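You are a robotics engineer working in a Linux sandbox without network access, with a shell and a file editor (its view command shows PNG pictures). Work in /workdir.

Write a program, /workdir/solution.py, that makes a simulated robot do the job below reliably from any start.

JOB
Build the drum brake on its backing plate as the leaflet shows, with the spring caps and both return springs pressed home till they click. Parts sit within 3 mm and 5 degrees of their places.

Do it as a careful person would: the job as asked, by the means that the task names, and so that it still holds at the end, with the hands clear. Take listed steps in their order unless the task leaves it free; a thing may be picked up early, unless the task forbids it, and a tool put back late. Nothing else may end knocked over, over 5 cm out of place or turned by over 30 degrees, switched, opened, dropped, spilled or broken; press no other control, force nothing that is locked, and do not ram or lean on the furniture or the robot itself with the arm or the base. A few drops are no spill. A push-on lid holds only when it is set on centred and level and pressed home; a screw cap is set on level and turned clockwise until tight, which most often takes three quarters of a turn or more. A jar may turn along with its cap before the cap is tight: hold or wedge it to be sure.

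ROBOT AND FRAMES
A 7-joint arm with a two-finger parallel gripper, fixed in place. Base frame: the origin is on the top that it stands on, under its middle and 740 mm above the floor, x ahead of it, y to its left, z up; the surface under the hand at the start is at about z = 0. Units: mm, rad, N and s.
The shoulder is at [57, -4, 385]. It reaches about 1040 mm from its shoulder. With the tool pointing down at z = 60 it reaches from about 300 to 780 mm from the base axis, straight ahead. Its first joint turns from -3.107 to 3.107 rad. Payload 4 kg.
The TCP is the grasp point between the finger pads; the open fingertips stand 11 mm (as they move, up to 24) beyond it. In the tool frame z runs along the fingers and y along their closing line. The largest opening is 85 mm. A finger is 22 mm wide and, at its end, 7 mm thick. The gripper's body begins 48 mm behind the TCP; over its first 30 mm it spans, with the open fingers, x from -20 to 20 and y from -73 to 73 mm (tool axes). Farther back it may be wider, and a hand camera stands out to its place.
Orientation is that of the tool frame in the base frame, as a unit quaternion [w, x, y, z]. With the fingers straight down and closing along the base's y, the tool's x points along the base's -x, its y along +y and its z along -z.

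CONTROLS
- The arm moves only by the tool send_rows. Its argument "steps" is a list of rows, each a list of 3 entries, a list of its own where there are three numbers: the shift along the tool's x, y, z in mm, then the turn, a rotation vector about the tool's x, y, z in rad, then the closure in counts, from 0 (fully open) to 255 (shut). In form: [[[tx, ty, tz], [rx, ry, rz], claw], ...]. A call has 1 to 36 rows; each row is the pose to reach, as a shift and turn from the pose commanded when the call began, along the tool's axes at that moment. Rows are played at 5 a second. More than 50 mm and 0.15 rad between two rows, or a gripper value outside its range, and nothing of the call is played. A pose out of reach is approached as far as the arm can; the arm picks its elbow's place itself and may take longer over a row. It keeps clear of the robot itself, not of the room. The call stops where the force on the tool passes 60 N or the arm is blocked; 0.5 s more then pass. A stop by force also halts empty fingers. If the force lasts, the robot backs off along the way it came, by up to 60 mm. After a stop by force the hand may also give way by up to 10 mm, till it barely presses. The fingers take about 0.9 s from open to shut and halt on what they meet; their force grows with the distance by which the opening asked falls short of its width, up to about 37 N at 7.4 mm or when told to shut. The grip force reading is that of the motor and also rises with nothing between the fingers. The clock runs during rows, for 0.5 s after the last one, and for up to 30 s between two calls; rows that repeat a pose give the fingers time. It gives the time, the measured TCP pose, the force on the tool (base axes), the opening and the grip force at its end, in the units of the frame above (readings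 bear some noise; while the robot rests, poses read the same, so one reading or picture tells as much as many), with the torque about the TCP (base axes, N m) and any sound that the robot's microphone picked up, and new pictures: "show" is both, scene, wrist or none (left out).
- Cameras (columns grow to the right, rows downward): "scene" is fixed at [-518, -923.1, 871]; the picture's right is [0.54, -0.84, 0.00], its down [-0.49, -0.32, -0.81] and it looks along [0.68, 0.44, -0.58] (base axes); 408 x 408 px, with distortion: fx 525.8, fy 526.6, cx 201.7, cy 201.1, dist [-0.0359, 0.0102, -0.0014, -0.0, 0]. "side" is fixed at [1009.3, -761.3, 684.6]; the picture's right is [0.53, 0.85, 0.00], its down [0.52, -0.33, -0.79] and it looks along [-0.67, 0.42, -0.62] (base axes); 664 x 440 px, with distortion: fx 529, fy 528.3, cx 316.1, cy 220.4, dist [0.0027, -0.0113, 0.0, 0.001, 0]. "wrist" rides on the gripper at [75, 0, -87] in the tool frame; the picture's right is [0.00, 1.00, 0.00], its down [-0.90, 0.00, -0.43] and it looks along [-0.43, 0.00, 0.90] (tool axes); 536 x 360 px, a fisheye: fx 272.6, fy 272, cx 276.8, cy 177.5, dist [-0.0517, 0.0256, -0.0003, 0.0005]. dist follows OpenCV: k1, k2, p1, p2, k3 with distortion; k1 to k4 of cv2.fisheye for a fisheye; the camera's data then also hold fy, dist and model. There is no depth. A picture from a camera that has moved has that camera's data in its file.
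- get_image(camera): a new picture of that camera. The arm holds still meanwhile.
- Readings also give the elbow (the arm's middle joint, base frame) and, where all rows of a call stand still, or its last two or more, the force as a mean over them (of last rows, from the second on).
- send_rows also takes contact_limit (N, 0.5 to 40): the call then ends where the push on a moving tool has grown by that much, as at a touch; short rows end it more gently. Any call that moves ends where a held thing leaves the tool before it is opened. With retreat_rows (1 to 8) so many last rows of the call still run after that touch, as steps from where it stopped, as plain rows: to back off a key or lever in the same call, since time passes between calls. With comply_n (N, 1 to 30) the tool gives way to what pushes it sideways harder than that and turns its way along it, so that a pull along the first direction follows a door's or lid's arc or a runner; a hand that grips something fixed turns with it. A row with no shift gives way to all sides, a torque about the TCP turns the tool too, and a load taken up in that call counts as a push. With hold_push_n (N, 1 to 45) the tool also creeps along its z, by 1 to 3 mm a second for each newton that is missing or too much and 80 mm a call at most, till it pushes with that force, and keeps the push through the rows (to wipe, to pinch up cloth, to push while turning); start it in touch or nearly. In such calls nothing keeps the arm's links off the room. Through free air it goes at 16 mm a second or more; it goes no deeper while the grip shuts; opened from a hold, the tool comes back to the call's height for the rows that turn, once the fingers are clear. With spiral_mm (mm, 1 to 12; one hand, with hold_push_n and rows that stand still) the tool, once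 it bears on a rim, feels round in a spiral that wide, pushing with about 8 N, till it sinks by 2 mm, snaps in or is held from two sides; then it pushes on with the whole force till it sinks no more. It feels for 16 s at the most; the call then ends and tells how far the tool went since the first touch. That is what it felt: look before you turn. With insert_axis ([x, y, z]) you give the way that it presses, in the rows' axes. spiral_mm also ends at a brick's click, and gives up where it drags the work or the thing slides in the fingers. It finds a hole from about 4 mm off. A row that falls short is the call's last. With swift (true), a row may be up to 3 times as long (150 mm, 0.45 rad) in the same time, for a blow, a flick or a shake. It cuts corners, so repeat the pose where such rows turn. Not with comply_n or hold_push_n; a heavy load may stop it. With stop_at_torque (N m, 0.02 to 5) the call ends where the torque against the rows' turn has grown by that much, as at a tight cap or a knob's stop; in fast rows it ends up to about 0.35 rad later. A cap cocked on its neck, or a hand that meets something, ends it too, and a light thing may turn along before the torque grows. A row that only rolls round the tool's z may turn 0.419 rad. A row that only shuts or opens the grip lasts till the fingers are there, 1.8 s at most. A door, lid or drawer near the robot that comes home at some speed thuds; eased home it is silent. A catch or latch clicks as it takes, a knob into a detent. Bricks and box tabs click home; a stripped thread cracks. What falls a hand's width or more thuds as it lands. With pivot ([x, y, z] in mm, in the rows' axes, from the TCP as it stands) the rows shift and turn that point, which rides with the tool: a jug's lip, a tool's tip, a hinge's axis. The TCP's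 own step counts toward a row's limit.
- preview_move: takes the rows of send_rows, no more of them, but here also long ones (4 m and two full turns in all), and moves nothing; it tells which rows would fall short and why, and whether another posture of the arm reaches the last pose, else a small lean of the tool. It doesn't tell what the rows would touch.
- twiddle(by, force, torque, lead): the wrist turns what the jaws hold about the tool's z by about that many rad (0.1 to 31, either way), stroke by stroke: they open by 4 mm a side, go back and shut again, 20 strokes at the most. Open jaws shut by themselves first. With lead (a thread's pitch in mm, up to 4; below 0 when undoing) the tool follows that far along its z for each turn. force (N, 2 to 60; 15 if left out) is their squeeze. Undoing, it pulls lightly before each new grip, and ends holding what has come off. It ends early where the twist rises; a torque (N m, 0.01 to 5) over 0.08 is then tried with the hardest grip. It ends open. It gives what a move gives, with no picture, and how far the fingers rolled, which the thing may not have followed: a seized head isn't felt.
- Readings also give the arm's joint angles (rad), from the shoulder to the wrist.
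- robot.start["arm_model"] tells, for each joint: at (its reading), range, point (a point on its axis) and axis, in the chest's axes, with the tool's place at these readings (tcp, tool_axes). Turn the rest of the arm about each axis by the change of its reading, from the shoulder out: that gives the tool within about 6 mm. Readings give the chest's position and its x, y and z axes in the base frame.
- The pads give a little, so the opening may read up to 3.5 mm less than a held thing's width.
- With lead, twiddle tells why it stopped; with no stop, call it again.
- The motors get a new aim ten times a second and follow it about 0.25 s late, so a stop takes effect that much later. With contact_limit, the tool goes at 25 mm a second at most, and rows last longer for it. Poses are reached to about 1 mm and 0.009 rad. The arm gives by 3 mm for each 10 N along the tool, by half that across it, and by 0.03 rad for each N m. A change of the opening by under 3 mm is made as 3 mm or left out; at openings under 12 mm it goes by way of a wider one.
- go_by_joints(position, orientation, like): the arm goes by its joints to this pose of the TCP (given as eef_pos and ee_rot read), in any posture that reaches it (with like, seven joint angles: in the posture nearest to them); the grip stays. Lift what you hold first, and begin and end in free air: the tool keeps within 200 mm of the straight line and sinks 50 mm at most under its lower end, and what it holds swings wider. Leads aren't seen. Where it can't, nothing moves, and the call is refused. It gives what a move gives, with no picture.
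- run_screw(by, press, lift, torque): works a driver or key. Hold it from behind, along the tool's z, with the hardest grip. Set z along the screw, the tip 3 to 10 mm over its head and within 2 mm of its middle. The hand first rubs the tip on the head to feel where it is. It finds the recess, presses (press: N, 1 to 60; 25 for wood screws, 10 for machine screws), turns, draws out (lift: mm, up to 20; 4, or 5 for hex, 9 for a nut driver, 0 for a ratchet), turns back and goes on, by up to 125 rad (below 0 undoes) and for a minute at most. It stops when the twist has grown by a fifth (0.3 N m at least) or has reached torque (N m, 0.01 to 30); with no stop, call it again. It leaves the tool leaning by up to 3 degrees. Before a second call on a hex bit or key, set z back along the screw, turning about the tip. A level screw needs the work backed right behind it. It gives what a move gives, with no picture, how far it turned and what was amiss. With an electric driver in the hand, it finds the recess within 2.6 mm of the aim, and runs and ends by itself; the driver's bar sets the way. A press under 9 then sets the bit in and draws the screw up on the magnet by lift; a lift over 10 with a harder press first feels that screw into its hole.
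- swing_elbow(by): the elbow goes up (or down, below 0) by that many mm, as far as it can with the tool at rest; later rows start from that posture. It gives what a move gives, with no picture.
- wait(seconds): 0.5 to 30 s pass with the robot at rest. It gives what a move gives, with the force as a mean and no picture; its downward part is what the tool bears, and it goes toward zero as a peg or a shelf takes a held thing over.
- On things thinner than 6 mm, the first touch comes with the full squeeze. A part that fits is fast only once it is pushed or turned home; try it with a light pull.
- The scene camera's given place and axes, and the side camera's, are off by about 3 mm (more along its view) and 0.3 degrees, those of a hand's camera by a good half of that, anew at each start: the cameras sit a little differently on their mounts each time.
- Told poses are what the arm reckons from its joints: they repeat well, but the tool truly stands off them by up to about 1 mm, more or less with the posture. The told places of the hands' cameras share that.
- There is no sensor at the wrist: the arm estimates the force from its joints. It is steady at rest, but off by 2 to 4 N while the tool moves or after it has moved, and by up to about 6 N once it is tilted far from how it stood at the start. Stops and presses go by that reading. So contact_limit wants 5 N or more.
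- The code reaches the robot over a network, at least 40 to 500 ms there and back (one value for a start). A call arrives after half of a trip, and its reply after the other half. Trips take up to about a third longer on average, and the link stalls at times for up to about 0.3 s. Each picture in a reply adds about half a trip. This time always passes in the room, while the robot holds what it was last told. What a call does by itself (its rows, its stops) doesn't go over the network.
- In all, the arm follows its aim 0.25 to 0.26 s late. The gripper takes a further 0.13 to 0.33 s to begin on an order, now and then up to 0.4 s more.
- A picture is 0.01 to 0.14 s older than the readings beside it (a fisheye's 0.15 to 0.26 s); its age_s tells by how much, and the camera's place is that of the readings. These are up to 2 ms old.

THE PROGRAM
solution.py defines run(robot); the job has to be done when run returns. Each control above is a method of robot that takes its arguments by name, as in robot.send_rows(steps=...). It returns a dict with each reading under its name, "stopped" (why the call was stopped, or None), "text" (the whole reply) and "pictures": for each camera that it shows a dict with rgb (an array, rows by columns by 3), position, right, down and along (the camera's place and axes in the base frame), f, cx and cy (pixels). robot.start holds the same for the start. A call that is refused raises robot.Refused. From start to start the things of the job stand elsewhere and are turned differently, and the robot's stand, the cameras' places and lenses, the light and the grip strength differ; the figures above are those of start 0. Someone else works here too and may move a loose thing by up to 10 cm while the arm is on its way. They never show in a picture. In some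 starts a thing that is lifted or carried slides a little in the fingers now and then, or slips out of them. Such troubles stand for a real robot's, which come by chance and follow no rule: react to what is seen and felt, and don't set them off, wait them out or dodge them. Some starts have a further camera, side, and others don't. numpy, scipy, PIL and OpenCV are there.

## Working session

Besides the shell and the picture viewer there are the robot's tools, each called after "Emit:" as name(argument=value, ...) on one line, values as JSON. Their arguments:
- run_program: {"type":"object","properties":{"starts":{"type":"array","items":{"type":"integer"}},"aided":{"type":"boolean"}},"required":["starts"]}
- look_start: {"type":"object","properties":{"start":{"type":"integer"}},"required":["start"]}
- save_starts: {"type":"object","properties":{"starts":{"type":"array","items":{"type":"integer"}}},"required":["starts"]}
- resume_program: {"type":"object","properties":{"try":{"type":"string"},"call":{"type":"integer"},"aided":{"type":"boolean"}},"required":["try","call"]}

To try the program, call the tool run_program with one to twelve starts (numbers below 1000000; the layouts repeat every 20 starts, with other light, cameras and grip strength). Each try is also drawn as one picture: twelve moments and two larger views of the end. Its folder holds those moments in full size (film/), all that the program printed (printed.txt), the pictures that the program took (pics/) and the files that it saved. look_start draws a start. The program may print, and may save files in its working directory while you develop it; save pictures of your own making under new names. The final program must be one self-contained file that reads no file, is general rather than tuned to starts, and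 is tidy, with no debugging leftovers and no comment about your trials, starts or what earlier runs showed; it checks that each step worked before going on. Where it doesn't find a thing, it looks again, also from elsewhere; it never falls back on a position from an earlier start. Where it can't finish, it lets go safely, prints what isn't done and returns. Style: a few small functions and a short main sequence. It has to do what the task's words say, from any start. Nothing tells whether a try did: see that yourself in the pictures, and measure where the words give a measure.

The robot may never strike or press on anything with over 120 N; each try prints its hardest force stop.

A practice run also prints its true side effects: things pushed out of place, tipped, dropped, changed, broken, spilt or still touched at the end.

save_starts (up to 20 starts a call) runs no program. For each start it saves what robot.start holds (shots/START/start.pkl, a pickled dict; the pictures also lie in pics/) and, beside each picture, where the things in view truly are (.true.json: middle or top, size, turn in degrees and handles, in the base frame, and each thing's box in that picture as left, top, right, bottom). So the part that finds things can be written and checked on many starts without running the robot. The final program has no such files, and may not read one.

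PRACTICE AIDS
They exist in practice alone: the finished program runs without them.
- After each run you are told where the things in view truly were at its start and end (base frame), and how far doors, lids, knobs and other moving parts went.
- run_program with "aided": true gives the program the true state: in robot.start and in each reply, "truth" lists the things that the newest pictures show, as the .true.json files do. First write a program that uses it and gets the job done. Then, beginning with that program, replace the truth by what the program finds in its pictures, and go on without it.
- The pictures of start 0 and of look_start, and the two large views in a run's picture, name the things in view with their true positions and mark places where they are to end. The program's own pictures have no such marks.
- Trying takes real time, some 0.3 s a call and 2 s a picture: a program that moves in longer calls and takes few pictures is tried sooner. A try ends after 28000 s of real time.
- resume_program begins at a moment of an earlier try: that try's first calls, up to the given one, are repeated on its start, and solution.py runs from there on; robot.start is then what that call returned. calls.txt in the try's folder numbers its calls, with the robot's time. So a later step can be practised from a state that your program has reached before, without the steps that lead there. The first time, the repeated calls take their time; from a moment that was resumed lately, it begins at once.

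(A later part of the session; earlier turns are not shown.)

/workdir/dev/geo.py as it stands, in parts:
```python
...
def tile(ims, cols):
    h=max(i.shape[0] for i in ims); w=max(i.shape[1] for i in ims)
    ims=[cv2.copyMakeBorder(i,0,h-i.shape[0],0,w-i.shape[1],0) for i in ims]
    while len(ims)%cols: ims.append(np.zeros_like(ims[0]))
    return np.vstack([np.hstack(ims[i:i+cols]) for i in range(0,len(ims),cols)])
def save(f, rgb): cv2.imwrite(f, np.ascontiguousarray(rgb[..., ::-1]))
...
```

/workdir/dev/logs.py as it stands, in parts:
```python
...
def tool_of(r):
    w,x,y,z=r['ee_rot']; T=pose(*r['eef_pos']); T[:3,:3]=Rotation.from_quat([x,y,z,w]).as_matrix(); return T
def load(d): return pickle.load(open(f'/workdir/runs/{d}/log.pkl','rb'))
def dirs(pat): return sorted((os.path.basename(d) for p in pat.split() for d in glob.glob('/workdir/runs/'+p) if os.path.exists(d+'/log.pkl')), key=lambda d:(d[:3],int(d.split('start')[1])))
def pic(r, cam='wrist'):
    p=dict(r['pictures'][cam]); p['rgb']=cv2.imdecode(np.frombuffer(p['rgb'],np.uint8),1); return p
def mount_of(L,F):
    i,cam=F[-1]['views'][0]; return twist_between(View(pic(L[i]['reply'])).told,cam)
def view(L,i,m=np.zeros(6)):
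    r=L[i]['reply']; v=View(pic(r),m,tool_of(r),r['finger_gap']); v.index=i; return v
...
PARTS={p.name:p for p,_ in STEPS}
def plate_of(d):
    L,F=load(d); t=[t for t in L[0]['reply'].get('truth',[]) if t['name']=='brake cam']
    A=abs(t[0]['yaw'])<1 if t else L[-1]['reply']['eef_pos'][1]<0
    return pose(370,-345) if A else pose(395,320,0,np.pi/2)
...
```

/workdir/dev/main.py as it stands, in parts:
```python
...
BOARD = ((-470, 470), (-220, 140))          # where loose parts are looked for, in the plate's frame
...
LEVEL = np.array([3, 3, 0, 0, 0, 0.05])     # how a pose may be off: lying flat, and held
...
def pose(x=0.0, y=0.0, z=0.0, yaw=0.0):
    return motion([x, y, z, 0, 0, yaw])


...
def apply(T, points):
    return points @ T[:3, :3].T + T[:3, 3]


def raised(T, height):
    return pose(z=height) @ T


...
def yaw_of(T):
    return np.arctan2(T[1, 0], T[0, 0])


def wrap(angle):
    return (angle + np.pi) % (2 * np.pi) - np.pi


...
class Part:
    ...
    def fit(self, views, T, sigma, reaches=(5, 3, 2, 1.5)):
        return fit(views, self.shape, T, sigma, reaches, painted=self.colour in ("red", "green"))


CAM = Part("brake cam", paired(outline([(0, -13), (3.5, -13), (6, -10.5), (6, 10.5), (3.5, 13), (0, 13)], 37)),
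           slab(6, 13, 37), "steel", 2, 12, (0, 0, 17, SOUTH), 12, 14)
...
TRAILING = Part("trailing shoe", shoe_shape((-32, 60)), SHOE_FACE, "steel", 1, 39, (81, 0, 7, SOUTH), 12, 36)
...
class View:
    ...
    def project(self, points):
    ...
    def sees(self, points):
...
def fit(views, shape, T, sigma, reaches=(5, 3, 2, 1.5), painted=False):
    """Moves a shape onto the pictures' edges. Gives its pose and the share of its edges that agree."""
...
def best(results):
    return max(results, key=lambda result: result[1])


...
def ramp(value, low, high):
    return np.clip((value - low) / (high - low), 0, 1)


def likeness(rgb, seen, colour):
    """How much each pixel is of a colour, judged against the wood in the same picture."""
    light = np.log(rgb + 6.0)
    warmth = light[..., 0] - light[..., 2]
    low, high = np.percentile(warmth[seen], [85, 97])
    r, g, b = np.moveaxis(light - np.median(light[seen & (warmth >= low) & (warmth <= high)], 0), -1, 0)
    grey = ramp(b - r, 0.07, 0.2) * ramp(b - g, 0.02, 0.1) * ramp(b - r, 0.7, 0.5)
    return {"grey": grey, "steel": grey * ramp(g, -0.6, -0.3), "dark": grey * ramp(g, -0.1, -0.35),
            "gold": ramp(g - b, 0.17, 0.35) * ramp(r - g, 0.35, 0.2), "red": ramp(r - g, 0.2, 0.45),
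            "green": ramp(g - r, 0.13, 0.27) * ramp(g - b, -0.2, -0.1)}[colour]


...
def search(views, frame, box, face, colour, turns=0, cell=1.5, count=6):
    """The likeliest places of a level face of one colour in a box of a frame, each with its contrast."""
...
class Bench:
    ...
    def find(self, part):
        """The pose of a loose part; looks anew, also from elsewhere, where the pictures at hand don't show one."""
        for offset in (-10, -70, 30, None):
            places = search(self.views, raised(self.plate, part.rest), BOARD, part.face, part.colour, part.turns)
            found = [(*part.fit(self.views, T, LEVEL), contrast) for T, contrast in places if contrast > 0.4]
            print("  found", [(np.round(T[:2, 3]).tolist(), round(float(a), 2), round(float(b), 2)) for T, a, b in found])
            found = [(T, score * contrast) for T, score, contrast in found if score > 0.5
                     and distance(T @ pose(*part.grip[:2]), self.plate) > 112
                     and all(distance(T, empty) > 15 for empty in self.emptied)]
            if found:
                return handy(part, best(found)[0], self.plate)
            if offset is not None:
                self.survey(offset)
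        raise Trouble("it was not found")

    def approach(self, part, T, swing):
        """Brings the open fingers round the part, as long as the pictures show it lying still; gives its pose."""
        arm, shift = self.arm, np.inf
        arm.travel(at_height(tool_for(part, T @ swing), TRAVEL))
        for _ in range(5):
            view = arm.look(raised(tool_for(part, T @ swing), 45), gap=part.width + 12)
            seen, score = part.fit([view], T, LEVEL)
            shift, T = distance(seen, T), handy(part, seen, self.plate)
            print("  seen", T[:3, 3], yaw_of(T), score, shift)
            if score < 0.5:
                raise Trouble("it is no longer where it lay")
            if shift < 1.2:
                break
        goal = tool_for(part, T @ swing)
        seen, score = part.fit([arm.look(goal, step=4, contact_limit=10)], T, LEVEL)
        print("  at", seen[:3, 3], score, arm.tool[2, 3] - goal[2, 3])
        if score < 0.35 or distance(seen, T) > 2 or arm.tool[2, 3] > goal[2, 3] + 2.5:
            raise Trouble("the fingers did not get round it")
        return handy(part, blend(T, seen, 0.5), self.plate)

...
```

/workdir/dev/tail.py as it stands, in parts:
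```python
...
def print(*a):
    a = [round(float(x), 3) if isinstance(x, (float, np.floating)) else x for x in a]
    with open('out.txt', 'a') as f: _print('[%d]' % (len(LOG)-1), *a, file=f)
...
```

```bash
cd /workdir/runs; cat 009_start13/out.txt | cut -c1-220; echo; tail -22 009_start14/out.txt | cut -c1-220
```

```text
[3] plate [394.52 321.56  -0.  ] 1.567 0.836
[9] mount [ 0.74  0.59 -2.13 -1.78  2.34  0.73] [395.25 319.62  -0.  ] 1.57 0.849
[9] == brake cam
[9]   found []
[15]   found [([311.0, 625.0], 0.87, 0.82), ([374.0, 593.0], 0.42, 0.62), ([550.0, 475.0], 0.32, 0.61), ([375.0, 644.0], 0.41, 0.58), ([553.0, 489.0], 0.22, 0.53), ([550.0, 413.0], 0.06, 0.5)]
[17]   seen [311.08 623.77  12.  ] 1.565 0.865 0.834
[18]   at [310.41 624.62  12.  ] 0.731 0.698
[19]   gap 12.0
[23]   plate [-0.3  0.1 -0.  -0.   0.  -0. ] 0.808
[25]   touch [0.3  0.19 0.5 ] 1.2
[28]   placed [-0.18  0.25  0.    0.   -0.   -0.03] 0.673
[29] == leading shoe
[29]   found [([406.0, 182.0], 0.72, 0.72)]
[31]   seen [405.46 181.85  12.  ] 1.562 0.772 0.252
[32]   at [405.41 181.27  12.  ] 0.828 -0.215
[33]   gap 39.3
[37]   in hand [-1.11  0.45 -0.11  0.01  0.01  0.01] 0.796
[37]   plate [ 0.4   0.67  0.    0.    0.   -0.  ] 0.549
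[39]   touch [ 0.16 -0.03  0.47] -1.6
[42]   placed [ 0.1  -0.66  0.    0.    0.   -0.01] 0.794
[43] == trailing shoe
[43]   found []
[49]   found []
[55]   found []
[61]   found [([405.0, 457.0], 0.51, 0.47)]
[63]   seen [405.16 457.46  12.  ] 1.659 0.593 0.183
[64]   at [405.18 457.52  12.  ] 0.561 -0.32
[65]   gap 39.9
[69]   in hand [ 0.29 -1.54 -0.05 -0.01  0.    0.  ] 0.519
[69]   plate [-0.08  0.12  0.   -0.    0.   -0.  ] 0.546
[71]   touch [-0.36  0.21 25.1 ] -1.7
[72]    STOP ['move:381', 'lower:561', 'place:590', 'install:626'] stopped in row 4: it sank and bears again, or is held from two sides; the commanded pose is now the measured o
[72]   spiral [-5.26 -0.49 -0.4 ] 0
[75]   placed [-0.09  4.13  0.    0.   -0.   -0.04] 0.713
[75] trailing shoe: it is not on its seat; looking again
[75]   found []
[82]   found []
[88]   found []
[94]   found []
[94] Stopped: it was not found. Not fitted: trailing shoe, anchor pin, anchor pin, steady spring, steady spring, spring cap, spring cap, return spring, return spring
[96] calls 97 real 394.967 cpu 22.851

[102]   at [  89.78 -260.05   12.  ] 0.763 -0.373
[103]   gap 14.8
[106]    HEARD thud
[106]    STOP ['move:381', 'place:584', 'install:626'] stopped in row 5: the held thing left the tool; the commanded pose is now the measured one
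[106] steady spring: it slipped out of the fingers; looking again
[106]   found []
[112]   found [([190.0, -284.0], 0.88, 0.92), ([287.0, -332.0], 0.4, 0.41)]
[114]   seen [ 191.07 -284.39   12.  ] 0.0 0.789 0.669
[115]   at [ 190.8  -284.16   12.  ] 0.737 0.028
[116]   gap 14.4
[120]   plate [ 0.26  0.13  0.    0.   -0.   -0.  ] 0.482
[122]   touch [ 0.3  -0.38 21.8 ] 1.7
[123]    STOP ['move:381', 'lower:561', 'place:590', 'install:626'] stopped in row 4: it sank and bears again, or is held from two sides; the commanded pose is now the measured o
[123]   spiral [ -5.7  -16.88  12.7 ] 0
[126]   placed [ 0.  0.  0.  0. -0. -0.] 0.0
[126] steady spring: it is not on its seat; looking again
[126]   found []
[133]   found [([452.0, -385.0], 0.24, 0.51), ([288.0, -331.0], 0.3, 0.42)]
[139]   found [([450.0, -376.0], 0.29, 0.5), ([288.0, -322.0], 0.4, 0.43)]
[145]   found [([452.0, -391.0], 0.29, 0.5)]
[145] Stopped: it was not found. Not fitted: steady spring, spring cap, spring cap, return spring, return spring
[147] calls 148 real 635.383 cpu 17.209
```

```bash
cd /workdir/runs; cat 009_start9/out.txt | cut -c1-200 | head -40
```

```text
[3] plate [ 373.82 -346.8    -0.  ] -0.005 0.873
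[9] mount [ 0.51  2.23  1.19 -2.44  0.8   0.18] [ 370.32 -344.95   -0.  ] -0.004 0.911
[9] == brake cam
[9]   found []
[15]   found [([676.0, -261.0], 0.97, 0.85), ([645.0, -324.0], 0.59, 0.6), ([695.0, -325.0], 0.53, 0.6), ([603.0, -207.0], 0.37, 0.45), ([628.0, -202.0], 0.36, 0.44), ([554.0, -432.0], 0.4, 0.42)]
[17]   seen [ 674.8  -259.87   12.  ] -0.016 0.923 1.214
[18]   seen [ 674.7 -259.7   12. ] -0.019 0.923 0.198
[19]   at [ 674.74 -260.22   12.  ] 0.885 -0.101
[20]   gap 12.2
[24]   plate [-0.64  0.01  0.    0.   -0.   -0.  ] 0.867
[26]   touch [-0.22  0.08  0.3 ] 0.5
[29]   placed [ 0.21  0.17  0.    0.   -0.    0.02] 0.846
[30] == leading shoe
[30]   found [([233.0, -356.0], 0.71, 0.66)]
[32]   seen [ 231.91 -355.5    12.  ] -0.009 0.855 0.871
[33]   at [ 231.99 -355.09   12.  ] 0.845 -0.215
[34]   gap 39.0
[38]   in hand [-0.87 -0.02 -0.24  0.    0.    0.  ] 0.809
[38]   plate [ 0.02 -0.27  0.   -0.   -0.    0.  ] 0.573
[40]   touch [-0.11  0.42  0.33] -2.3
[43]   placed [-0.5  -0.39  0.    0.    0.   -0.01] 0.845
[44] == trailing shoe
[44]   found [([508.0, -355.0], 0.83, 0.72), ([526.0, -348.0], 0.32, 0.42)]
[46]   seen [ 508.18 -354.27   12.  ] -0.003 0.934 0.868
[47]   at [ 507.72 -354.26   12.  ] 0.844 -0.422
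[48]   gap 39.0
[52]   in hand [ 0.46 -1.32 -2.99 -0.03 -0.   -0.  ] 0.874
[52]   plate [-0.12  0.54 -0.    0.   -0.   -0.  ] 0.579
[54]   touch [0.23 0.05 0.08] 4.4
[57]   placed [ 0.24 -0.04  0.    0.   -0.    0.  ] 0.929
[58] == anchor pin
[58]   found [([651.0, -320.0], 0.77, 0.93), ([703.0, -320.0], 0.83, 0.92), ([675.0, -259.0], 0.48, 0.53), ([524.0, -280.0], 0.48, 0.49), ([548.0, -274.0], 0.45, 0.42)]
[60]   seen [ 702.   -320.01   12.  ] -0.004 0.974 1.275
[61]   seen [ 702.24 -320.18   12.  ] -0.004 0.974 0.295
[62]   at [ 701.94 -320.32   12.  ] 1.0 0.024
[63]   gap 18.9
[67]   plate [ 0.98 -0.35  0.    0.    0.    0.  ] 0.665
[69]   touch [-0.1  -0.13 -0.4 ] 1.4
[72]   placed [ 0.15 -0.57  0.   -0.    0.   -0.  ] 1.0
[73] == anchor pin
```

```bash
cd /workdir/dev; python - <<'EOF'
from logs import *
L,F=load('009_start13')
ims=[pic(L[i]['reply'])['rgb'] for i in (13,15,47,49,63,69)]
geo.save('/workdir/pics/a0.png',geo.tile(ims,2))
L,F=load('009_start14')
last=None
for i,e in enumerate(L):
    t=[(t['centre'],t['yaw'],t['tilt'],t['size']) for t in e['reply'].get('truth',[]) if t['name']=='steady spring']
    if t!=last and i>95: print(i,e['call'],e['where'][1:2],e['reply']['eef_pos'],e['reply']['finger_gap'],t); last=t
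print(L[106]['reply']['text'][:900])
EOF
```

```text
96 send_rows ['set_fingers:400'] [296.2, -343.9, 79.9] 22.4 [([90.0, -260.0, 20.0], 0.0, 0, [15.0, 15.0, 16.0]), ([296.0, -344.0, 61.0], -13.0, 0, [15.0, 15.0, 16.0])]
103 send_rows ['set_fingers:400'] [89.8, -259.9, 39.1] 14.8 [([90.0, -260.0, 20.0], 0.0, 1, [15.0, 15.0, 16.0]), ([296.0, -344.0, 61.0], -13.0, 0, [15.0, 15.0, 16.0])]
104 send_rows ['pick:537'] [90.2, -259.9, 59.2] 14.8 [([91.0, -260.0, 40.0], 0.0, 1, [15.0, 15.0, 16.0]), ([296.0, -344.0, 61.0], -13.0, 0, [15.0, 15.0, 16.0])]
105 send_rows ['rise:397'] [89.7, -259.8, 140.7] 14.8 [([90.0, -260.0, 122.0], 0.0, 1, [15.0, 15.0, 16.0]), ([296.0, -344.0, 61.0], -13.0, 0, [15.0, 15.0, 16.0])]
106 send_rows ['place:584'] [246.0, -297.0, 139.4] 0.0 [([191.0, -285.0, 19.0], 73.0, 90, [15.0, 15.0, 16.0]), ([296.0, -344.0, 61.0], -13.0, 0, [15.0, 15.0, 16.0])]
116 send_rows ['set_fingers:400'] [190.7, -284.9, 39.5] 14.4 [([191.0, -285.0, 20.0], 90.0, 90, [15.0, 15.0, 16.0]), ([296.0, -344.0, 61.0], -13.0, 0, [15.0, 15.0, 16.0])]
117 send_rows ['pick:537'] [190.6, -285.0, 59.8] 14.4 [([191.0, -285.0, 40.0], 90.0, 90, [15.0, 15.0, 16.0]), ([296.0, -344.0, 61.0], -13.0, 0, [15.0, 15.0, 16.0])]
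118 send_rows ['rise:397'] [191.2, -284.4, 140.1] 14.4 [([191.0, -284.0, 120.0], 90.0, 90, [15.0, 15.0, 16.0]), ([296.0, -344.0, 61.0], -13.0, 0, [15.0, 15.0, 16.0])]
119 send_rows ['place:584'] [445.2, -344.9, 139.5] 14.4 [([445.0, -345.0, 120.0], 90.0, 90, [15.0, 15.0, 16.0]), ([296.0, -344.0, 61.0], -13.0, 0, [15.0, 15.0, 16.0])]
120 send_rows ['look:403'] [444.5, -345.0, 112.9] 14.4 [([444.0, -345.0, 93.0], 90.0, 90, [15.0, 15.0, 16.0]), ([296.0, -344.0, 61.0], -13.0, 0, [15.0, 15.0, 16.0])]
121 send_rows ['lower:556'] [444.7, -345.1, 108.8] 14.4 [([445.0, -345.0, 89.0], 90.0, 90, [15.0, 15.0, 16.0]), ([296.0, -344.0, 61.0], -13.0, 0, [15.0, 15.0, 16.0])]
122 send_rows ['lower:557'] [444.8, -345.2, 101.8] 14.4 [([445.0, -345.0, 82.0], 90.0, 90, [15.0, 15.0, 16.0]), ([296.0, -344.0, 61.0], -13.0, 0, [15.0, 15.0, 16.0])]
123 send_rows ['lower:561'] [438.8, -361.7, 92.7] 14.4 [([439.0, -361.0, 73.0], 90.0, 90, [15.0, 15.0, 16.0]), ([296.0, -344.0, 61.0], -13.0, 0, [15.0, 15.0, 16.0])]
124 send_rows ['set_fingers:400'] [438.6, -362.7, 92.5] 22.4 [([439.0, -392.0, 60.0], -89.0, 90, [15.0, 15.0, 16.0]), ([296.0, -344.0, 61.0], -13.0, 0, [15.0, 15.0, 16.0])]
time: 256.3
eef_pos: [246.0, -297.0, 139.4]
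ee_rot: [-0.002, 1.0, 0.001, -0.001]
contact_force: [0.1, -0.5, 0.6]
torque: [-0.01, 0.05, 0.11]
finger_gap: 0.0
gripper_force: 32.6
joint angles: [-1.333, 0.628, -0.438, 2.152, 0.571, 0.48, 0.454]
elbow: [112.0, -239.9, 726.8]
joints allow a turn about the tool's z of: [5.236, -3.316]
chest position: [0.1, -0.0, 384.9]
chest axes: [[1.0, 0.0, 0.0], [0.0, 1.0, 0.0], [0.0, 0.0, 1.0]]
heard: thud
stopped in row 5: the held thing left the tool; the commanded pose is now the measured one
```

View /workdir/pics/a0.png

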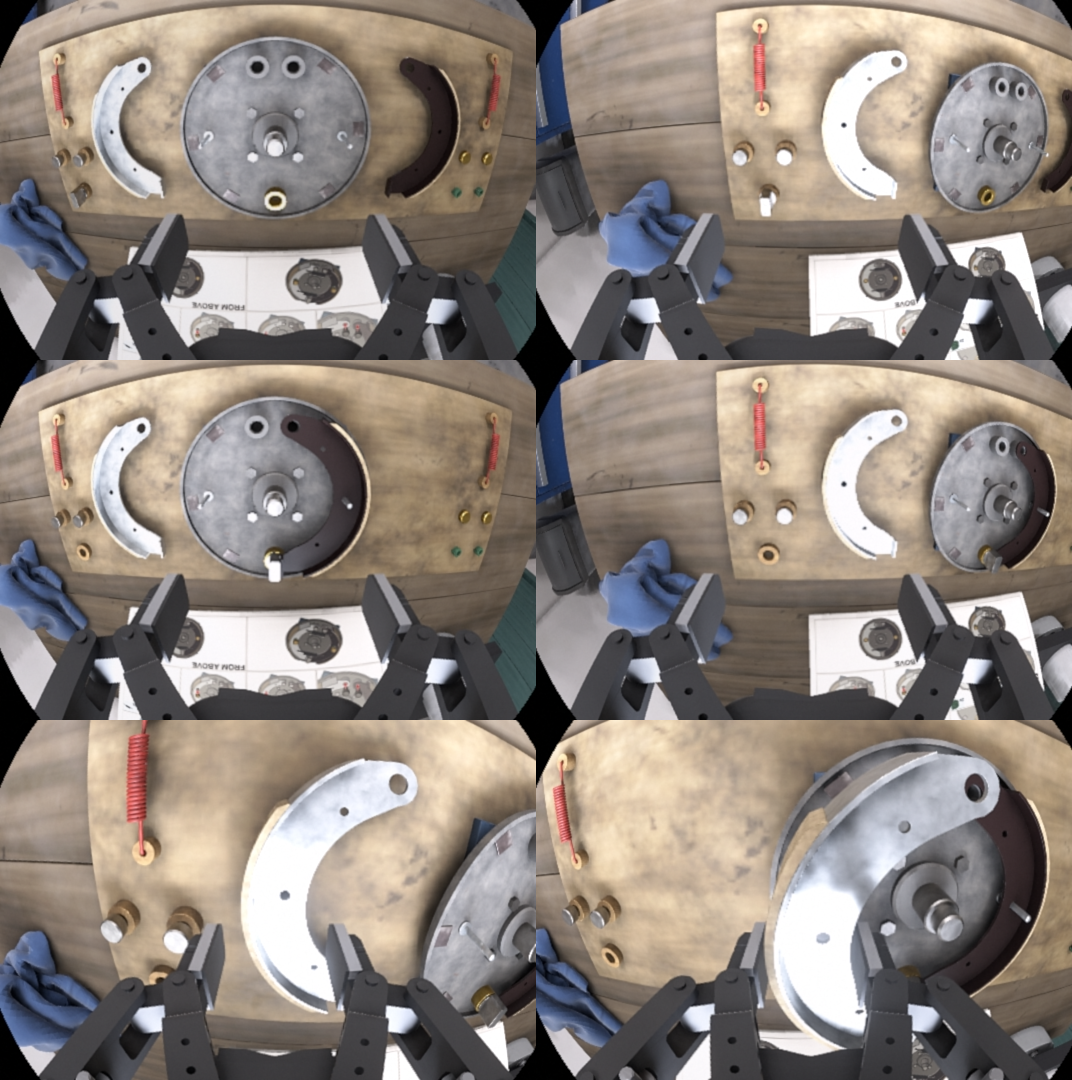

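```bash
cd /workdir/dev; cat > ev.py <<'EOF'
from logs import *
import sys
def events(d):
    L,F=load(d); prev=None; out=[]
    for i,e in enumerate(L):
        r=e['reply']; T=tool_of(r); cur={}
        for t in r.get('truth',[]):
            if t['name'] in ('brake cam','leading brakeshoe','trailing brakeshoe','anchor pin','steady spring','spring cap','return spring','backing plate'):
                cur.setdefault(t['name'],[]).append(t)
        if prev:
            pT,pc,pg=prev
            for n,ts in cur.items():
                if n not in pc or len(pc[n])!=len(ts): continue
                for a,b in zip(pc[n],ts):
                    ca,cb=np.array(a['centre']),np.array(b['centre'])
                    la,lb=apply(np.linalg.inv(pT),ca),apply(np.linalg.inv(T),cb)
                    w={'leading brakeshoe':39,'trailing brakeshoe':39}.get(n) or PARTS.get(n,CAM).width
                    inhand=np.linalg.norm(la)<45 and abs(pg-w)<2.5 and n!='backing plate'
                    where=e['where'][1:3]
                    if inhand and e['args'].get('steps',[[0,0,255]])[-1][2]==255:
                        if np.linalg.norm(la-lb)>2.2 or abs(a['tilt']-b['tilt'])>10: out.append(f"  [{i}] {n} in hand {lb-la} tilt {b['tilt']} yaw {b['yaw']} at {cb} tool {pT[:3,3]}->{T[:3,3]} gap {r['finger_gap']} {where} t={r['time']}")
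                    elif np.linalg.norm(ca-cb)>3.5: out.append(f"  [{i}] {n} moved {ca}->{cb} yaw {a['yaw']}->{b['yaw']} tilt {b['tilt']} tool {T[:3,3]} {where} t={r['time']}")
        prev=(T,cur,r['finger_gap'])
    return out
if __name__=='__main__':
    for d in dirs(sys.argv[1]):
        print(d); print('\n'.join(o for o in events(d) if 'press:' not in o))
EOF
python ev.py '007* 008* 009*' | cut -c1-260
```

```text
007_start0
  [33] leading brakeshoe moved [ 179. -352.   27.]->[ 168. -385.   27.] yaw 0.0->0.0 tilt 0 tool [ 150.8 -354.5   86.8] ['look:310', 'pick:364'] t=80.9
  [34] leading brakeshoe moved [ 168. -385.   27.]->[ 157. -415.   27.] yaw 0.0->-1.0 tilt 0 tool [ 140.7 -382.2   86.8] ['look:310', 'pick:364'] t=82.1
007_start1
  [184] return spring in hand [ 0.75 -0.57  2.  ] tilt 2 yaw 90.0 at [341. 321. 124.] tool [471.4  14.8 150.3]->[340.1 321.  149.3] gap 54.1 ['place:386'] t=404.7
  [189] return spring in hand [-0.25 -0.31 -2.4 ] tilt 0 yaw 90.0 at [341. 321.  55.] tool [341.2 320.9  79.5]->[341.4 320.6  77.1] gap 54.1 ['place:406'] t=416.7
008_start2

008_start3

008_start4

008_start5

008_start6
  [155] spring cap in hand [-1.14  0.08 -5.2 ] tilt 0 yaw 0.0 at [ 445. -345.   74.] tool [ 445.2 -345.3   93.6]->[ 446.3 -345.2   88.4] gap 19.9 ['place:405'] t=361.9
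008_start7

008_start8

008_start10
  [171] return spring in hand [-0.94  0.56 -2.1 ] tilt 0 yaw 0.0 at [ 370. -291.   54.] tool [ 370.6 -291.5   78.9]->[ 370.2 -291.4   75.8] gap 54.0 ['place:405'] t=363.7
008_start11
  [23] brake cam in hand [0.2  0.34 2.7 ] tilt 0 yaw 0.0 at [ 370. -266.   68.] tool [ 370.  -266.4  149.4]->[ 370.4 -266.2   94.1] gap 12.1 ['look:310', 'place:386'] t=57.4
  [39] leading brakeshoe in hand [-2.61  0.3   2.89] tilt 0 yaw 0.0 at [ 315. -340.   89.] tool [ 289.2 -344.7  150.3]->[ 287.5 -344.3  107.2] gap 39.2 ['look:310', 'place:386'] t=100.3
  [156] spring cap in hand [-1.26 -0.11 -5.1 ] tilt 0 yaw 0.0 at [ 445. -345.   74.] tool [ 445.  -344.7   94.5]->[ 446.2 -344.8   89.4] gap 20.0 ['place:405'] t=350.2
008_start12

009_start9Traceback (most recent call last):
  File "/workdir/dev/ev.py", line 27, in <module>
    print(d); print('\n'.join(o for o in events(d) if 'press:' not in o))
                                         ~~~~~~^^^
  File "/workdir/dev/ev.py", line 6, in events
    r=e['reply']; T=tool_of(r); cur={}
                    ~~~~~~~^^^
  File "/workdir/dev/logs.py", line 8, in tool_of
    w,x,y,z=r['ee_rot']; T=pose(*r['eef_pos']); T[:3,:3]=Rotation.from_quat([x,y,z,w]).as_matrix(); return T
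            ~^^^^^^^^^^
KeyError: 'ee_rot'
```

```bash
cd /workdir/dev; sed -i "s/        r=e\['reply'\]; T=tool_of(r); cur={}/        if 'ee_rot' not in e['reply']: continue\n        r=e['reply']; T=tool_of(r); cur={}/" ev.py; python ev.py '009*' | cut -c1-260
python - <<'EOF'
from logs import *
L,F=load('009_start13'); m=mount_of(L,F)
vs=[view(L,i,m) for i in (45,47,49)]
plate=pose(395.25,319.62,0,1.57)
print(search(vs,raised(plate,12),BOARD,TRAILING.face,'steel',1,count=3))
xs,ys=np.arange(*BOARD[0],1.5),np.arange(*BOARD[1],1.5)
grid=apply(raised(plate,12),np.stack(np.broadcast_arrays(xs,ys[:,None],16.5),-1))
ims=[]
for v in vs[1:]:
    seen=v.sees(grid); rgb=cv2.remap(v.picture['rgb'],v.project(grid).astype(np.float32),None,cv2.INTER_LINEAR)
    ims+= [rgb*seen[...,None], (255*likeness(rgb,seen,'steel')*seen).astype(np.uint8)[...,None].repeat(3,2)]
    light=np.log(rgb+6.); w=light[...,0]-light[...,2]; lo,hi=np.percentile(w[seen],[85,97]); print(np.exp(np.median(light[seen&(w>=lo)&(w<=hi)],0))-6)
geo.save('/workdir/pics/a0.png',geo.tile(ims,2))
print(vs[2].picture['rgb'][130,310], vs[2].picture['rgb'][130,270])
for f in F:
    if f['where'] in ('find','approach') and f['views'][0][0]>44: print(f['where'],f['views'][0][0],f['T0'][:2,3],yaw_of(f['T0']),f['T'][:2,3],yaw_of(f['T']),f['score'])
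print([t for t in L[63]['reply']['truth'] if 'trail' in t['name']])
EOF
```

```text
009_start9
  [49] trailing brakeshoe in hand [0.18 0.33 3.56] tilt 2 yaw 0.0 at [ 561. -354.   43.] tool [ 588.7 -354.4   41.8]->[ 589.  -355.2   61.4] gap 39.0 ['pick:537', 'install:625'] t=135.8
009_start13

009_start14
  [106] steady spring in hand [-55.   -11.87 101.86] tilt 90 yaw 73.0 at [ 191. -285.   19.] tool [  89.7 -259.8  140.7]->[ 246.  -297.   139.4] gap 0.0 ['place:584', 'install:626'] t=256.3
  [124] steady spring moved [ 439. -361.   73.]->[ 439. -392.   60.] yaw 90.0->-89.0 tilt 90 tool [ 438.6 -362.7   92.5] ['set_fingers:400', 'release:575'] t=311.3
[(array([[  0.9 ,  -0.43,   0.  , 498.45],
       [  0.43,   0.9 ,   0.  , 575.54],
       [  0.  ,   0.  ,   1.  ,  12.  ],
       [  0.  ,   0.  ,   0.  ,   1.  ]]), np.float32(0.38322026)), (array([[  0.46,  -0.89,   0.  , 400.87],
       [  0.89,   0.46,   0.  , 473.62],
       [  0.  ,   0.  ,   1.  ,  12.  ],
       [  0.  ,   0.  ,   0.  ,   1.  ]]), np.float32(0.37073663)), (array([[ -0.06,  -1.  ,   0.  , 408.36],
       [  1.  ,  -0.06,   0.  , 457.11],
       [  0.  ,   0.  ,   1.  ,  12.  ],
       [  0.  ,   0.  ,   0.  ,   1.  ]]), np.float32(0.34699225))]
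[146. 125.  98.]
[148. 128. 102.]
[255 253 255] [194 174 152]
find 57 [406.91 461.61] 1.69870651578908 [405.34 457.44] 1.667748489252311 0.5083056478405316
approach 63 [405.34 457.44] 1.667748489252311 [405.16 457.46] 1.6594210419714224 0.5934579439252337
approach 64 [405.16 457.46] 1.6594210419714224 [405.18 457.52] 1.6562076063751379 0.5611111111111111
[{'name': 'trailing brakeshoe', 'centre': [403.0, 511.0, 27.0], 'size': [95.0, 183.0, 30.0], 'yaw': 90.0, 'tilt': 0, 'foot_top_z': [12.0, 42.0]}]
```

View /workdir/pics/a0.png

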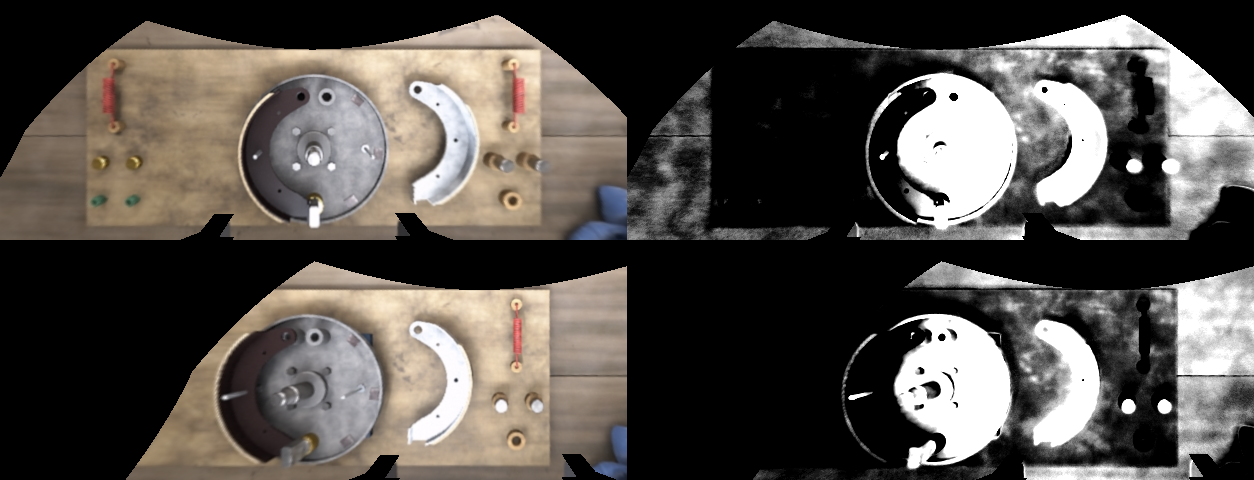

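```bash
cd /workdir/dev; cat t3.py; python - <<'EOF'
from logs import *
# colour statistics of true parts and their surroundings in survey views
for d in dirs('007* 008* 009*'):
    L,F=load(d); m=mount_of(L,F); plate=plate_of(d)
    idx=[i for i,e in enumerate(L) if e['reply'].get('pictures') and any(('find_plate' in w or 'survey' in w) for w in e['where'])]
    print(d,idx[:8],[L[i]['reply']['eef_pos'][2] for i in idx[:8]])
EOF
```

```text
from logs import *
import time
NOM={'brake cam':[(305,85)],'leading shoe':[(-138,-10)],'trailing shoe':[(138,-10)],'anchor pin':[(280,25),(332,25)],'steady spring':[(-280,85),(-332,85)],'spring cap':[(-280,28),(-332,28)],'return spring':[(-305,-77),(305,-77)]}
for d in dirs('007* 008*'):
    L,F=load(d); m=mount_of(L,F); P=plate_of(d)
    idx=[i for i,e in enumerate(L) if e['reply'].get('pictures') and any('find_plate' in w for w in e['where'])]
    vs=[view(L,idx[k],m) for k in (0,4,5)]; out=d[9:].ljust(2); t=time.time()
    for n,p in PARTS.items():
        c=search(vs,raised(P,p.rest),((-470,470),(-220,140)),p.face,p.colour,p.turns,count=5); good=[];bad=[]
        for T,q in c:
            S,f=p.fit(vs,T,FLAT); e=min(np.linalg.norm(apply(np.linalg.inv(P),S[:3,3])[:2]-x) for x in NOM[n])
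            (good if e<3 else bad).append((q,f))
        b=max(bad,key=lambda x:x[0]*x[1]); g=min(good,key=lambda x:x[0]*x[1]) if len(good)>=len(NOM[n]) else (0,0)
        out+='|%2d*%2d %2d*%2d'%tuple(100*x for x in g+b)
    print(out,round(time.time()-t,1))
007_start0 [3, 5, 7, 9, 11, 13] [300.0, 165.3, 125.2, 164.7, 229.8, 230.1]
007_start1 [3, 5, 7, 9, 11, 13] [299.9, 165.4, 124.8, 165.0, 229.9, 229.9]
008_start2 [3, 5, 7, 9, 11, 13] [300.0, 165.4, 125.4, 164.7, 229.6, 229.9]
008_start3 [3, 5, 7, 9, 11, 13] [300.0, 165.2, 124.6, 164.5, 229.9, 229.8]
008_start4 [3, 5, 7, 9, 11, 13] [300.0, 165.5, 125.6, 165.2, 230.2, 230.1]
008_start5 [3, 5, 7, 9, 11, 13] [299.6, 164.8, 125.4, 165.3, 229.4, 229.9]
008_start6 [3, 5, 7, 9, 11, 13] [299.9, 165.3, 125.0, 165.3, 230.1, 230.2]
008_start7 [3, 5, 7, 9, 11, 13] [299.5, 165.2, 125.0, 165.1, 229.4, 230.1]
008_start8 [3, 5, 7, 9, 11, 13] [300.0, 164.9, 125.5, 164.9, 230.2, 229.8]
008_start10 [3, 5, 7, 9, 11, 13] [300.0, 165.0, 125.2, 165.0, 230.3, 229.6]
008_start11 [3, 5, 7, 9, 11, 13] [299.9, 164.6, 125.0, 165.3, 229.7, 229.8]
008_start12 [3, 5, 7, 9, 11, 13] [299.8, 165.0, 124.7, 165.2, 229.8, 230.2]
009_start9 [3, 5, 7, 9, 11, 13, 15] [339.8, 165.1, 124.8, 164.4, 234.9, 234.7, 235.0]
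009_start13 [3, 5, 7, 9, 11, 13, 15, 45] [339.8, 165.4, 125.0, 164.4, 234.9, 235.0, 234.9, 235.1]
009_start14 [3, 5, 7, 9, 11, 13, 15, 108] [340.2, 165.0, 125.4, 164.8, 235.1, 235.0, 234.9, 234.6]
```

```bash
cd /workdir/dev; cat > t6.py <<'EOF'
from logs import *
import sys
NOM={'brake cam':[(305,85)],'leading shoe':[(-138,-10)],'trailing shoe':[(138,-10)],'anchor pin':[(280,25),(332,25)],'steady spring':[(-280,85),(-332,85)],'spring cap':[(-280,28),(-332,28)],'return spring':[(-305,-77),(305,-77)]}
def survey_views(d):
    L,F=load(d); m=mount_of(L,F)
    if d<'009': idx=[3,11,13]
    else: idx=[i for i,e in enumerate(L) if e['reply'].get('pictures') and any('survey' in w for w in e['where'])][:3]
    return [view(L,k,m) for k in idx]
def stats(v,T,face):
    xs=np.arange(-120,120,1.); g=apply(T,np.stack(np.broadcast_arrays(xs,xs[:,None],face[0,2]),-1))
    ins=np.zeros(g.shape[:2],np.uint8); cv2.fillPoly(ins,[np.round(face[:,:2]+120).astype(np.int32)],1)
    ar=cv2.dilate(ins,np.ones((3,3)),iterations=9)-cv2.dilate(ins,np.ones((3,3)),iterations=2)
    rgb=cv2.remap(v.picture['rgb'],v.project(g).astype(np.float32),None,cv2.INTER_LINEAR)
    return np.median(np.log(rgb[ins>0]+6.),0),np.median(np.log(rgb[ar>0]+6.),0)
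if __name__=='__main__':
  for d in dirs('007* 008* 009*'):
    vs=survey_views(d); P=plate_of(d); out=d[:3]+d[9:].ljust(2)
    for n in ('brake cam','leading shoe','trailing shoe','anchor pin'):
        p=PARTS[n]; T=raised(P,p.rest)@pose(*NOM[n][0]); v=min(vs,key=lambda v:np.linalg.norm(v.camera[:3,3]-T[:3,3]))
        xs,ys=np.arange(*BOARD[0],3),np.arange(*BOARD[1],3); grid=apply(P,np.stack(np.broadcast_arrays(xs,ys[:,None],28),-1)); seen=v.sees(grid)
        light=np.log(cv2.remap(v.picture['rgb'],v.project(grid).astype(np.float32),None,cv2.INTER_LINEAR)+6.); w=light[...,0]-light[...,2]; lo,hi=np.percentile(w[seen],[85,97]); wood=np.median(light[seen&(w>=lo)&(w<=hi)],0)
        a,b=stats(v,T,p.face); a-=wood; b-=wood
        out+=' | br %3d/%3d bg %3d/%3d g %4d/%3d'%tuple(100*x for x in (a[2]-a[0],b[2]-b[0],a[2]-a[1],b[2]-b[1],a[1],b[1]))
    print(out)
EOF
python t6.py
```

```text
0070  | br  35/  3 bg  23/  2 g   36/ -4 | br  25/  3 bg  24/  2 g  -84/ -5 | br  39/  3 bg  25/  3 g   44/ -8 | br  34/  0 bg  22/  0 g   19/ -4
0071  | br  42/  3 bg  27/  2 g   34/ -3 | br  26/  5 bg  24/  5 g  -81/-14 | br  42/  3 bg  27/  2 g   45/ -8 | br  37/  0 bg  25/  0 g   22/ -3
0082  | br  40/  5 bg  25/  3 g   42/ -3 | br  25/  2 bg  23/  1 g  -86/ -7 | br  42/  5 bg  25/  3 g   45/-11 | br  38/  1 bg  24/  1 g   26/-10
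0083  | br  35/  7 bg  22/  4 g   46/ 21 | br  26/  6 bg  20/  4 g  -46/  3 | br  37/  6 bg  24/  4 g   46/  0 | br  36/  4 bg  23/  3 g   46/ 15
0084  | br  45/ 10 bg  26/  7 g   48/  8 | br  21/  5 bg  22/  3 g  -81/ -1 | br  42/  2 bg  26/  1 g   40/ -1 | br  36/ -2 bg  24/ -1 g   20/  0
0085  | br  32/  7 bg  20/  4 g   39/ 20 | br  24/  5 bg  18/  3 g  -48/ -1 | br  32/  6 bg  21/  4 g   39/  0 | br  32/  3 bg  21/  2 g   39/ 11
0086  | br  27/  6 bg  20/  4 g   44/  3 | br  24/  8 bg  23/  6 g  -63/  5 | br  27/  9 bg  20/  7 g   44/ 10 | br  27/  4 bg  20/  3 g   44/ 10
0087  | br  35/  7 bg  21/  4 g   45/ 23 | br  26/  6 bg  20/  4 g  -45/  3 | br  37/  5 bg  23/  4 g   44/  0 | br  35/  3 bg  22/  2 g   44/ 15
0088  | br  42/  5 bg  27/  4 g   32/ -7 | br  28/  2 bg  26/  2 g  -92/ -9 | br  43/  3 bg  27/  3 g   43/ -6 | br  40/  1 bg  26/  1 g   15/ -5
00810 | br  34/  5 bg  21/  3 g   42/ 14 | br  26/  4 bg  21/  3 g  -55/ -1 | br  37/  5 bg  23/  3 g   43/ -4 | br  35/  3 bg  22/  2 g   42/  6
00811 | br  30/  4 bg  20/  3 g   44/ 15 | br  22/  3 bg  19/  2 g  -56/ -4 | br  32/  4 bg  21/  3 g   44/ -5 | br  31/  2 bg  20/  1 g   44/  7
00812 | br  38/  5 bg  25/  4 g   54/ 13 | br  28/  3 bg  23/  3 g  -62/ -5 | br  38/  7 bg  26/  6 g   54/  0 | br  38/  3 bg  26/  2 g   54/  8
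0099  | br  31/  2 bg  20/  1 g   54/  4 | br  23/  4 bg  23/  4 g  -78/ -6 | br  35/  6 bg  22/  4 g   54/ -1 | br  30/  1 bg  20/  0 g   49/  4
00913 | br  32/  6 bg  19/  3 g   67/ 19 | br  27/  2 bg  23/  2 g  -78/ -8 | br  33/ 14 bg  19/  8 g   68/ 31 | br  33/  7 bg  19/  4 g   68/ 28
00914 | br  38/  8 bg  26/  5 g   43/ -6 | br  26/  2 bg  27/  2 g  -90/ -9 | br  42/  2 bg  27/  2 g   38/ -9 | br  40/  0 bg  25/  0 g   19/ -4
```

```bash
cd /workdir/dev; python - <<'EOF'
s=open('main.py').read()
s=s.replace("grey = ramp(b - r, 0.07, 0.2) * ramp(b - g, 0.02, 0.1) * ramp(b - r, 0.7, 0.5)","grey = ramp(b - r, 0.08, 0.25) * ramp(b - g, 0.06, 0.18) * ramp(b - r, 0.7, 0.5)")
s=s.replace('''        return fit(views, self.shape, T, sigma, reaches, painted=self.colour in ("red", "green"))
''','''        yaws = (0, -0.06, 0.06, -0.12, 0.12) if self.turns == 1 else (0,)
        return best(fit(views, self.shape, T @ pose(yaw=yaw), sigma, reaches, self.colour in ("red", "green"))
                    for yaw in yaws)
''')
open('main.py','w').write(s)
EOF
cat > t3.py <<'EOF'
from t6 import *
import time
for d in dirs(sys.argv[1]):
    vs=survey_views(d); P=plate_of(d); out=d[9:].ljust(2); t=time.time()
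    for n,p in PARTS.items():
        c=search(vs,raised(P,p.rest),BOARD,p.face,p.colour,p.turns,count=5); good=[];bad=[]
        for T,q in c:
            S,f=p.fit(vs,T,LEVEL); e=min(np.linalg.norm(apply(np.linalg.inv(P),S[:3,3])[:2]-x) for x in NOM[n])
            (good if e<3 and (p.turns!=1 or abs(wrap(yaw_of(S)-yaw_of(P)))<.03) else bad).append((q,f))
        b=max(bad,key=lambda x:x[0]*x[1]); g=min(good,key=lambda x:x[0]*x[1]) if len(good)>=len(NOM[n]) else (0,0)
        out+='|%2d*%2d %2d*%2d'%tuple(min(99,100*x) for x in g+b)
    print(out,round(time.time()-t,1))
EOF
python t3.py '007* 008* 009*'; cat t2.py
```

```text
0 |85*92 57*63|60*75 25*20|79*71 38*25|86*70 47*51|92*63  0* 0|85*61 21*30|80*95 55*56 10.1
1 |88*96 71*61|68*75 21*25|76*72 39*26|89*78 60*57|93*68  0*14|85*76 20*30|79*96 54*60 10.5
2 |87*94 69*51|67*81 26*23|77*64 32*32|90*75 58*45|91*77  0*16|84*72 21*31|78*94 54*54 12.3
3 |84*97 61*69|53*76 22*36|77*84 35*29|90*74 50*55|91*67  0* 6|85*75 16*37|82*96 57*57 10.6
4 |85*89 78*51|54*77 22*38|78*79 37*28|82*70 69*57|91*77 23*27|86*53 24*38|69*96 54*63 10.5
5 |85*89 59*64|54*78 21*36|74*66 35*21|89*73 62*37|91*61  0* 0|81*65 19*36|78*92 52*55 10.2
6 |87*80 57*46|60*76 28*31|77*82 36*29|87*83 67*64|87*71  0* 7|88*77 15*34|76*96 54*61 9.7
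7 |87*79 67*40|49*81 19*28|76*73 35*19|89*67 64*41|89*60  0* 5|77*73 18*28|80*95 52*55 9.6
8 |86*68 54*65|68*79 26*22|79*78 37*25|88*69 67*37|90*84  0* 3|87*73 21*30|79*95 56*59 9.8
10|86*98 72*51|60*81 24*26|79*78 38*21|90*71 62*40|93*68  0*20|88*77 18*22|82*94 53*59 9.5
11|82*97 74*37|54*81 23*24|80*76 36*24|84*78 62*35|91*65  0* 0|88*61 19*27|81*95 53*58 9.4
12|85*99 71*47|69*77 26*30|78*80 37*27|88*58 60*42|94*76  0* 0|88*71 17*25|80*97 57*57 9.6
9 |78*97 55*58|58*70 17*34|76*82 41*33|84*76 53*48|93*77  0* 5|84*77 17*34|82*97 55*64 9.8
13|83*80 58*41|63*72 23*19|61*74 41*25|85*64 60*35|92*73  0* 7|81*71 19*29|77*93 50*57 10.4
14|86*97 57*47|54*74 22*29|75*86 41*35|89*75 56*53|93*61  1* 9|83*84 30*36|81*95 57*63 10.9
from logs import *
import time
RIM=np.vstack([arc(0,0,40,108)])
for i in range(20):
    s=pickle.load(open(f'shots/{i}/start.pkl','rb')); out=''
    P=np.array([370,-345]) if s['pictures']['side']['position'][1]<0 else np.array([395,320])
    for cams in (['scene'],['side'],['scene','side']):
        vs=[View(s['pictures'][c]) for c in cams]; t=time.time()
        c=search(vs,np.eye(4),((-300,900),(-850,850)),disc(106,36),'grey',cell=4,count=4)
        out+=' | '+' '.join('%3d:%.2f'%(min(999,np.linalg.norm(T[:2,3]-P)),q) for T,q in c[:3])
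    print(i,out,round(time.time()-t,2))
```

```bash
cd /workdir; python dev/t2.py | cut -c1-120; sed -i 's/for T, contrast in places if contrast > 0.4\]/for T, contrast in places if contrast > 0.3]/' dev/main.py; cat dev/main.py dev/tail.py > solution.py
```

```text
0  |  12:0.86 449:0.47 280:0.44 |   2:0.63 450:0.43 355:0.40 |   3:0.67 358:0.36 450:0.35 0.1
1  |   2:0.71 443:0.54 380:0.48 |   3:0.92  44:0.42 353:0.41 |   2:0.80 708:0.42  51:0.41 0.1
2  |   2:0.91 354:0.55  50:0.42 |   3:0.80 500:0.42  44:0.39 |   3:0.85  45:0.40  48:0.39 0.1
3  |  15:0.63 407:0.56 381:0.50 |   5:0.86 370:0.41  50:0.38 |   2:0.71 401:0.38  49:0.35 0.1
4  | 413:0.55 354:0.52 443:0.44 |   3:0.79 380:0.41 461:0.40 |   3:0.55 999:0.33 590:0.31 0.1
5  |  15:0.57 551:0.37  33:0.37 |   2:0.73 321:0.46 443:0.39 |   2:0.61 446:0.37  47:0.34 0.1
6  |  16:0.66 481:0.46  34:0.39 |   6:0.87 405:0.42  41:0.41 |  11:0.67  39:0.37 538:0.34 0.1
7  |  18:0.64 451:0.41  31:0.37 |   5:0.67 384:0.37 394:0.33 |   2:0.59 737:0.33 670:0.32 0.1
8  |   2:0.77  47:0.43 243:0.38 |   3:0.85 324:0.40  44:0.38 |   3:0.82  45:0.39  48:0.37 0.1
9  |  12:0.88 314:0.58 391:0.49 |   2:0.72 450:0.46 362:0.42 |   3:0.76 999:0.38  45:0.37 0.1
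10  |  11:0.92 487:0.47 433:0.41 |   3:0.80 465:0.47 511:0.44 |   7:0.84  41:0.38  46:0.35 0.1
11  | 463:0.41 386:0.38   6:0.35 |   6:0.81 360:0.42 320:0.40 |   3:0.67 394:0.43 320:0.36 0.1
12  |  12:0.82 325:0.56 395:0.55 |   2:0.86 453:0.41 361:0.41 |   3:0.81 719:0.51 598:0.48 0.1
13  |   6:0.65  41:0.48 459:0.39 |   6:0.93  44:0.42  53:0.40 |   6:0.85  53:0.41  44:0.39 0.1
14  |  28:0.52 491:0.46 379:0.37 |   2:0.90 375:0.41  50:0.39 |   2:0.78 374:0.38  50:0.36 0.1
15  |   3:0.85 331:0.45 413:0.44 |   6:0.70 350:0.41 342:0.36 |   2:0.78 999:0.38  47:0.36 0.12
16  |  13:0.84  61:0.41  57:0.38 |   3:0.87  47:0.43  46:0.39 |   7:0.81  55:0.42  53:0.39 0.1
17  |   6:0.76 337:0.55 388:0.41 |   3:0.64 450:0.53 358:0.42 |   2:0.69 439:0.44 999:0.38 0.1
18  |   3:0.84 369:0.57 374:0.41 |   3:0.61 432:0.42 341:0.33 |   3:0.78  44:0.37  47:0.34 0.1
19  |  10:0.70 458:0.48 360:0.46 |   6:0.76 365:0.42 450:0.38 |   3:0.70 603:0.38 363:0.35 0.1
```

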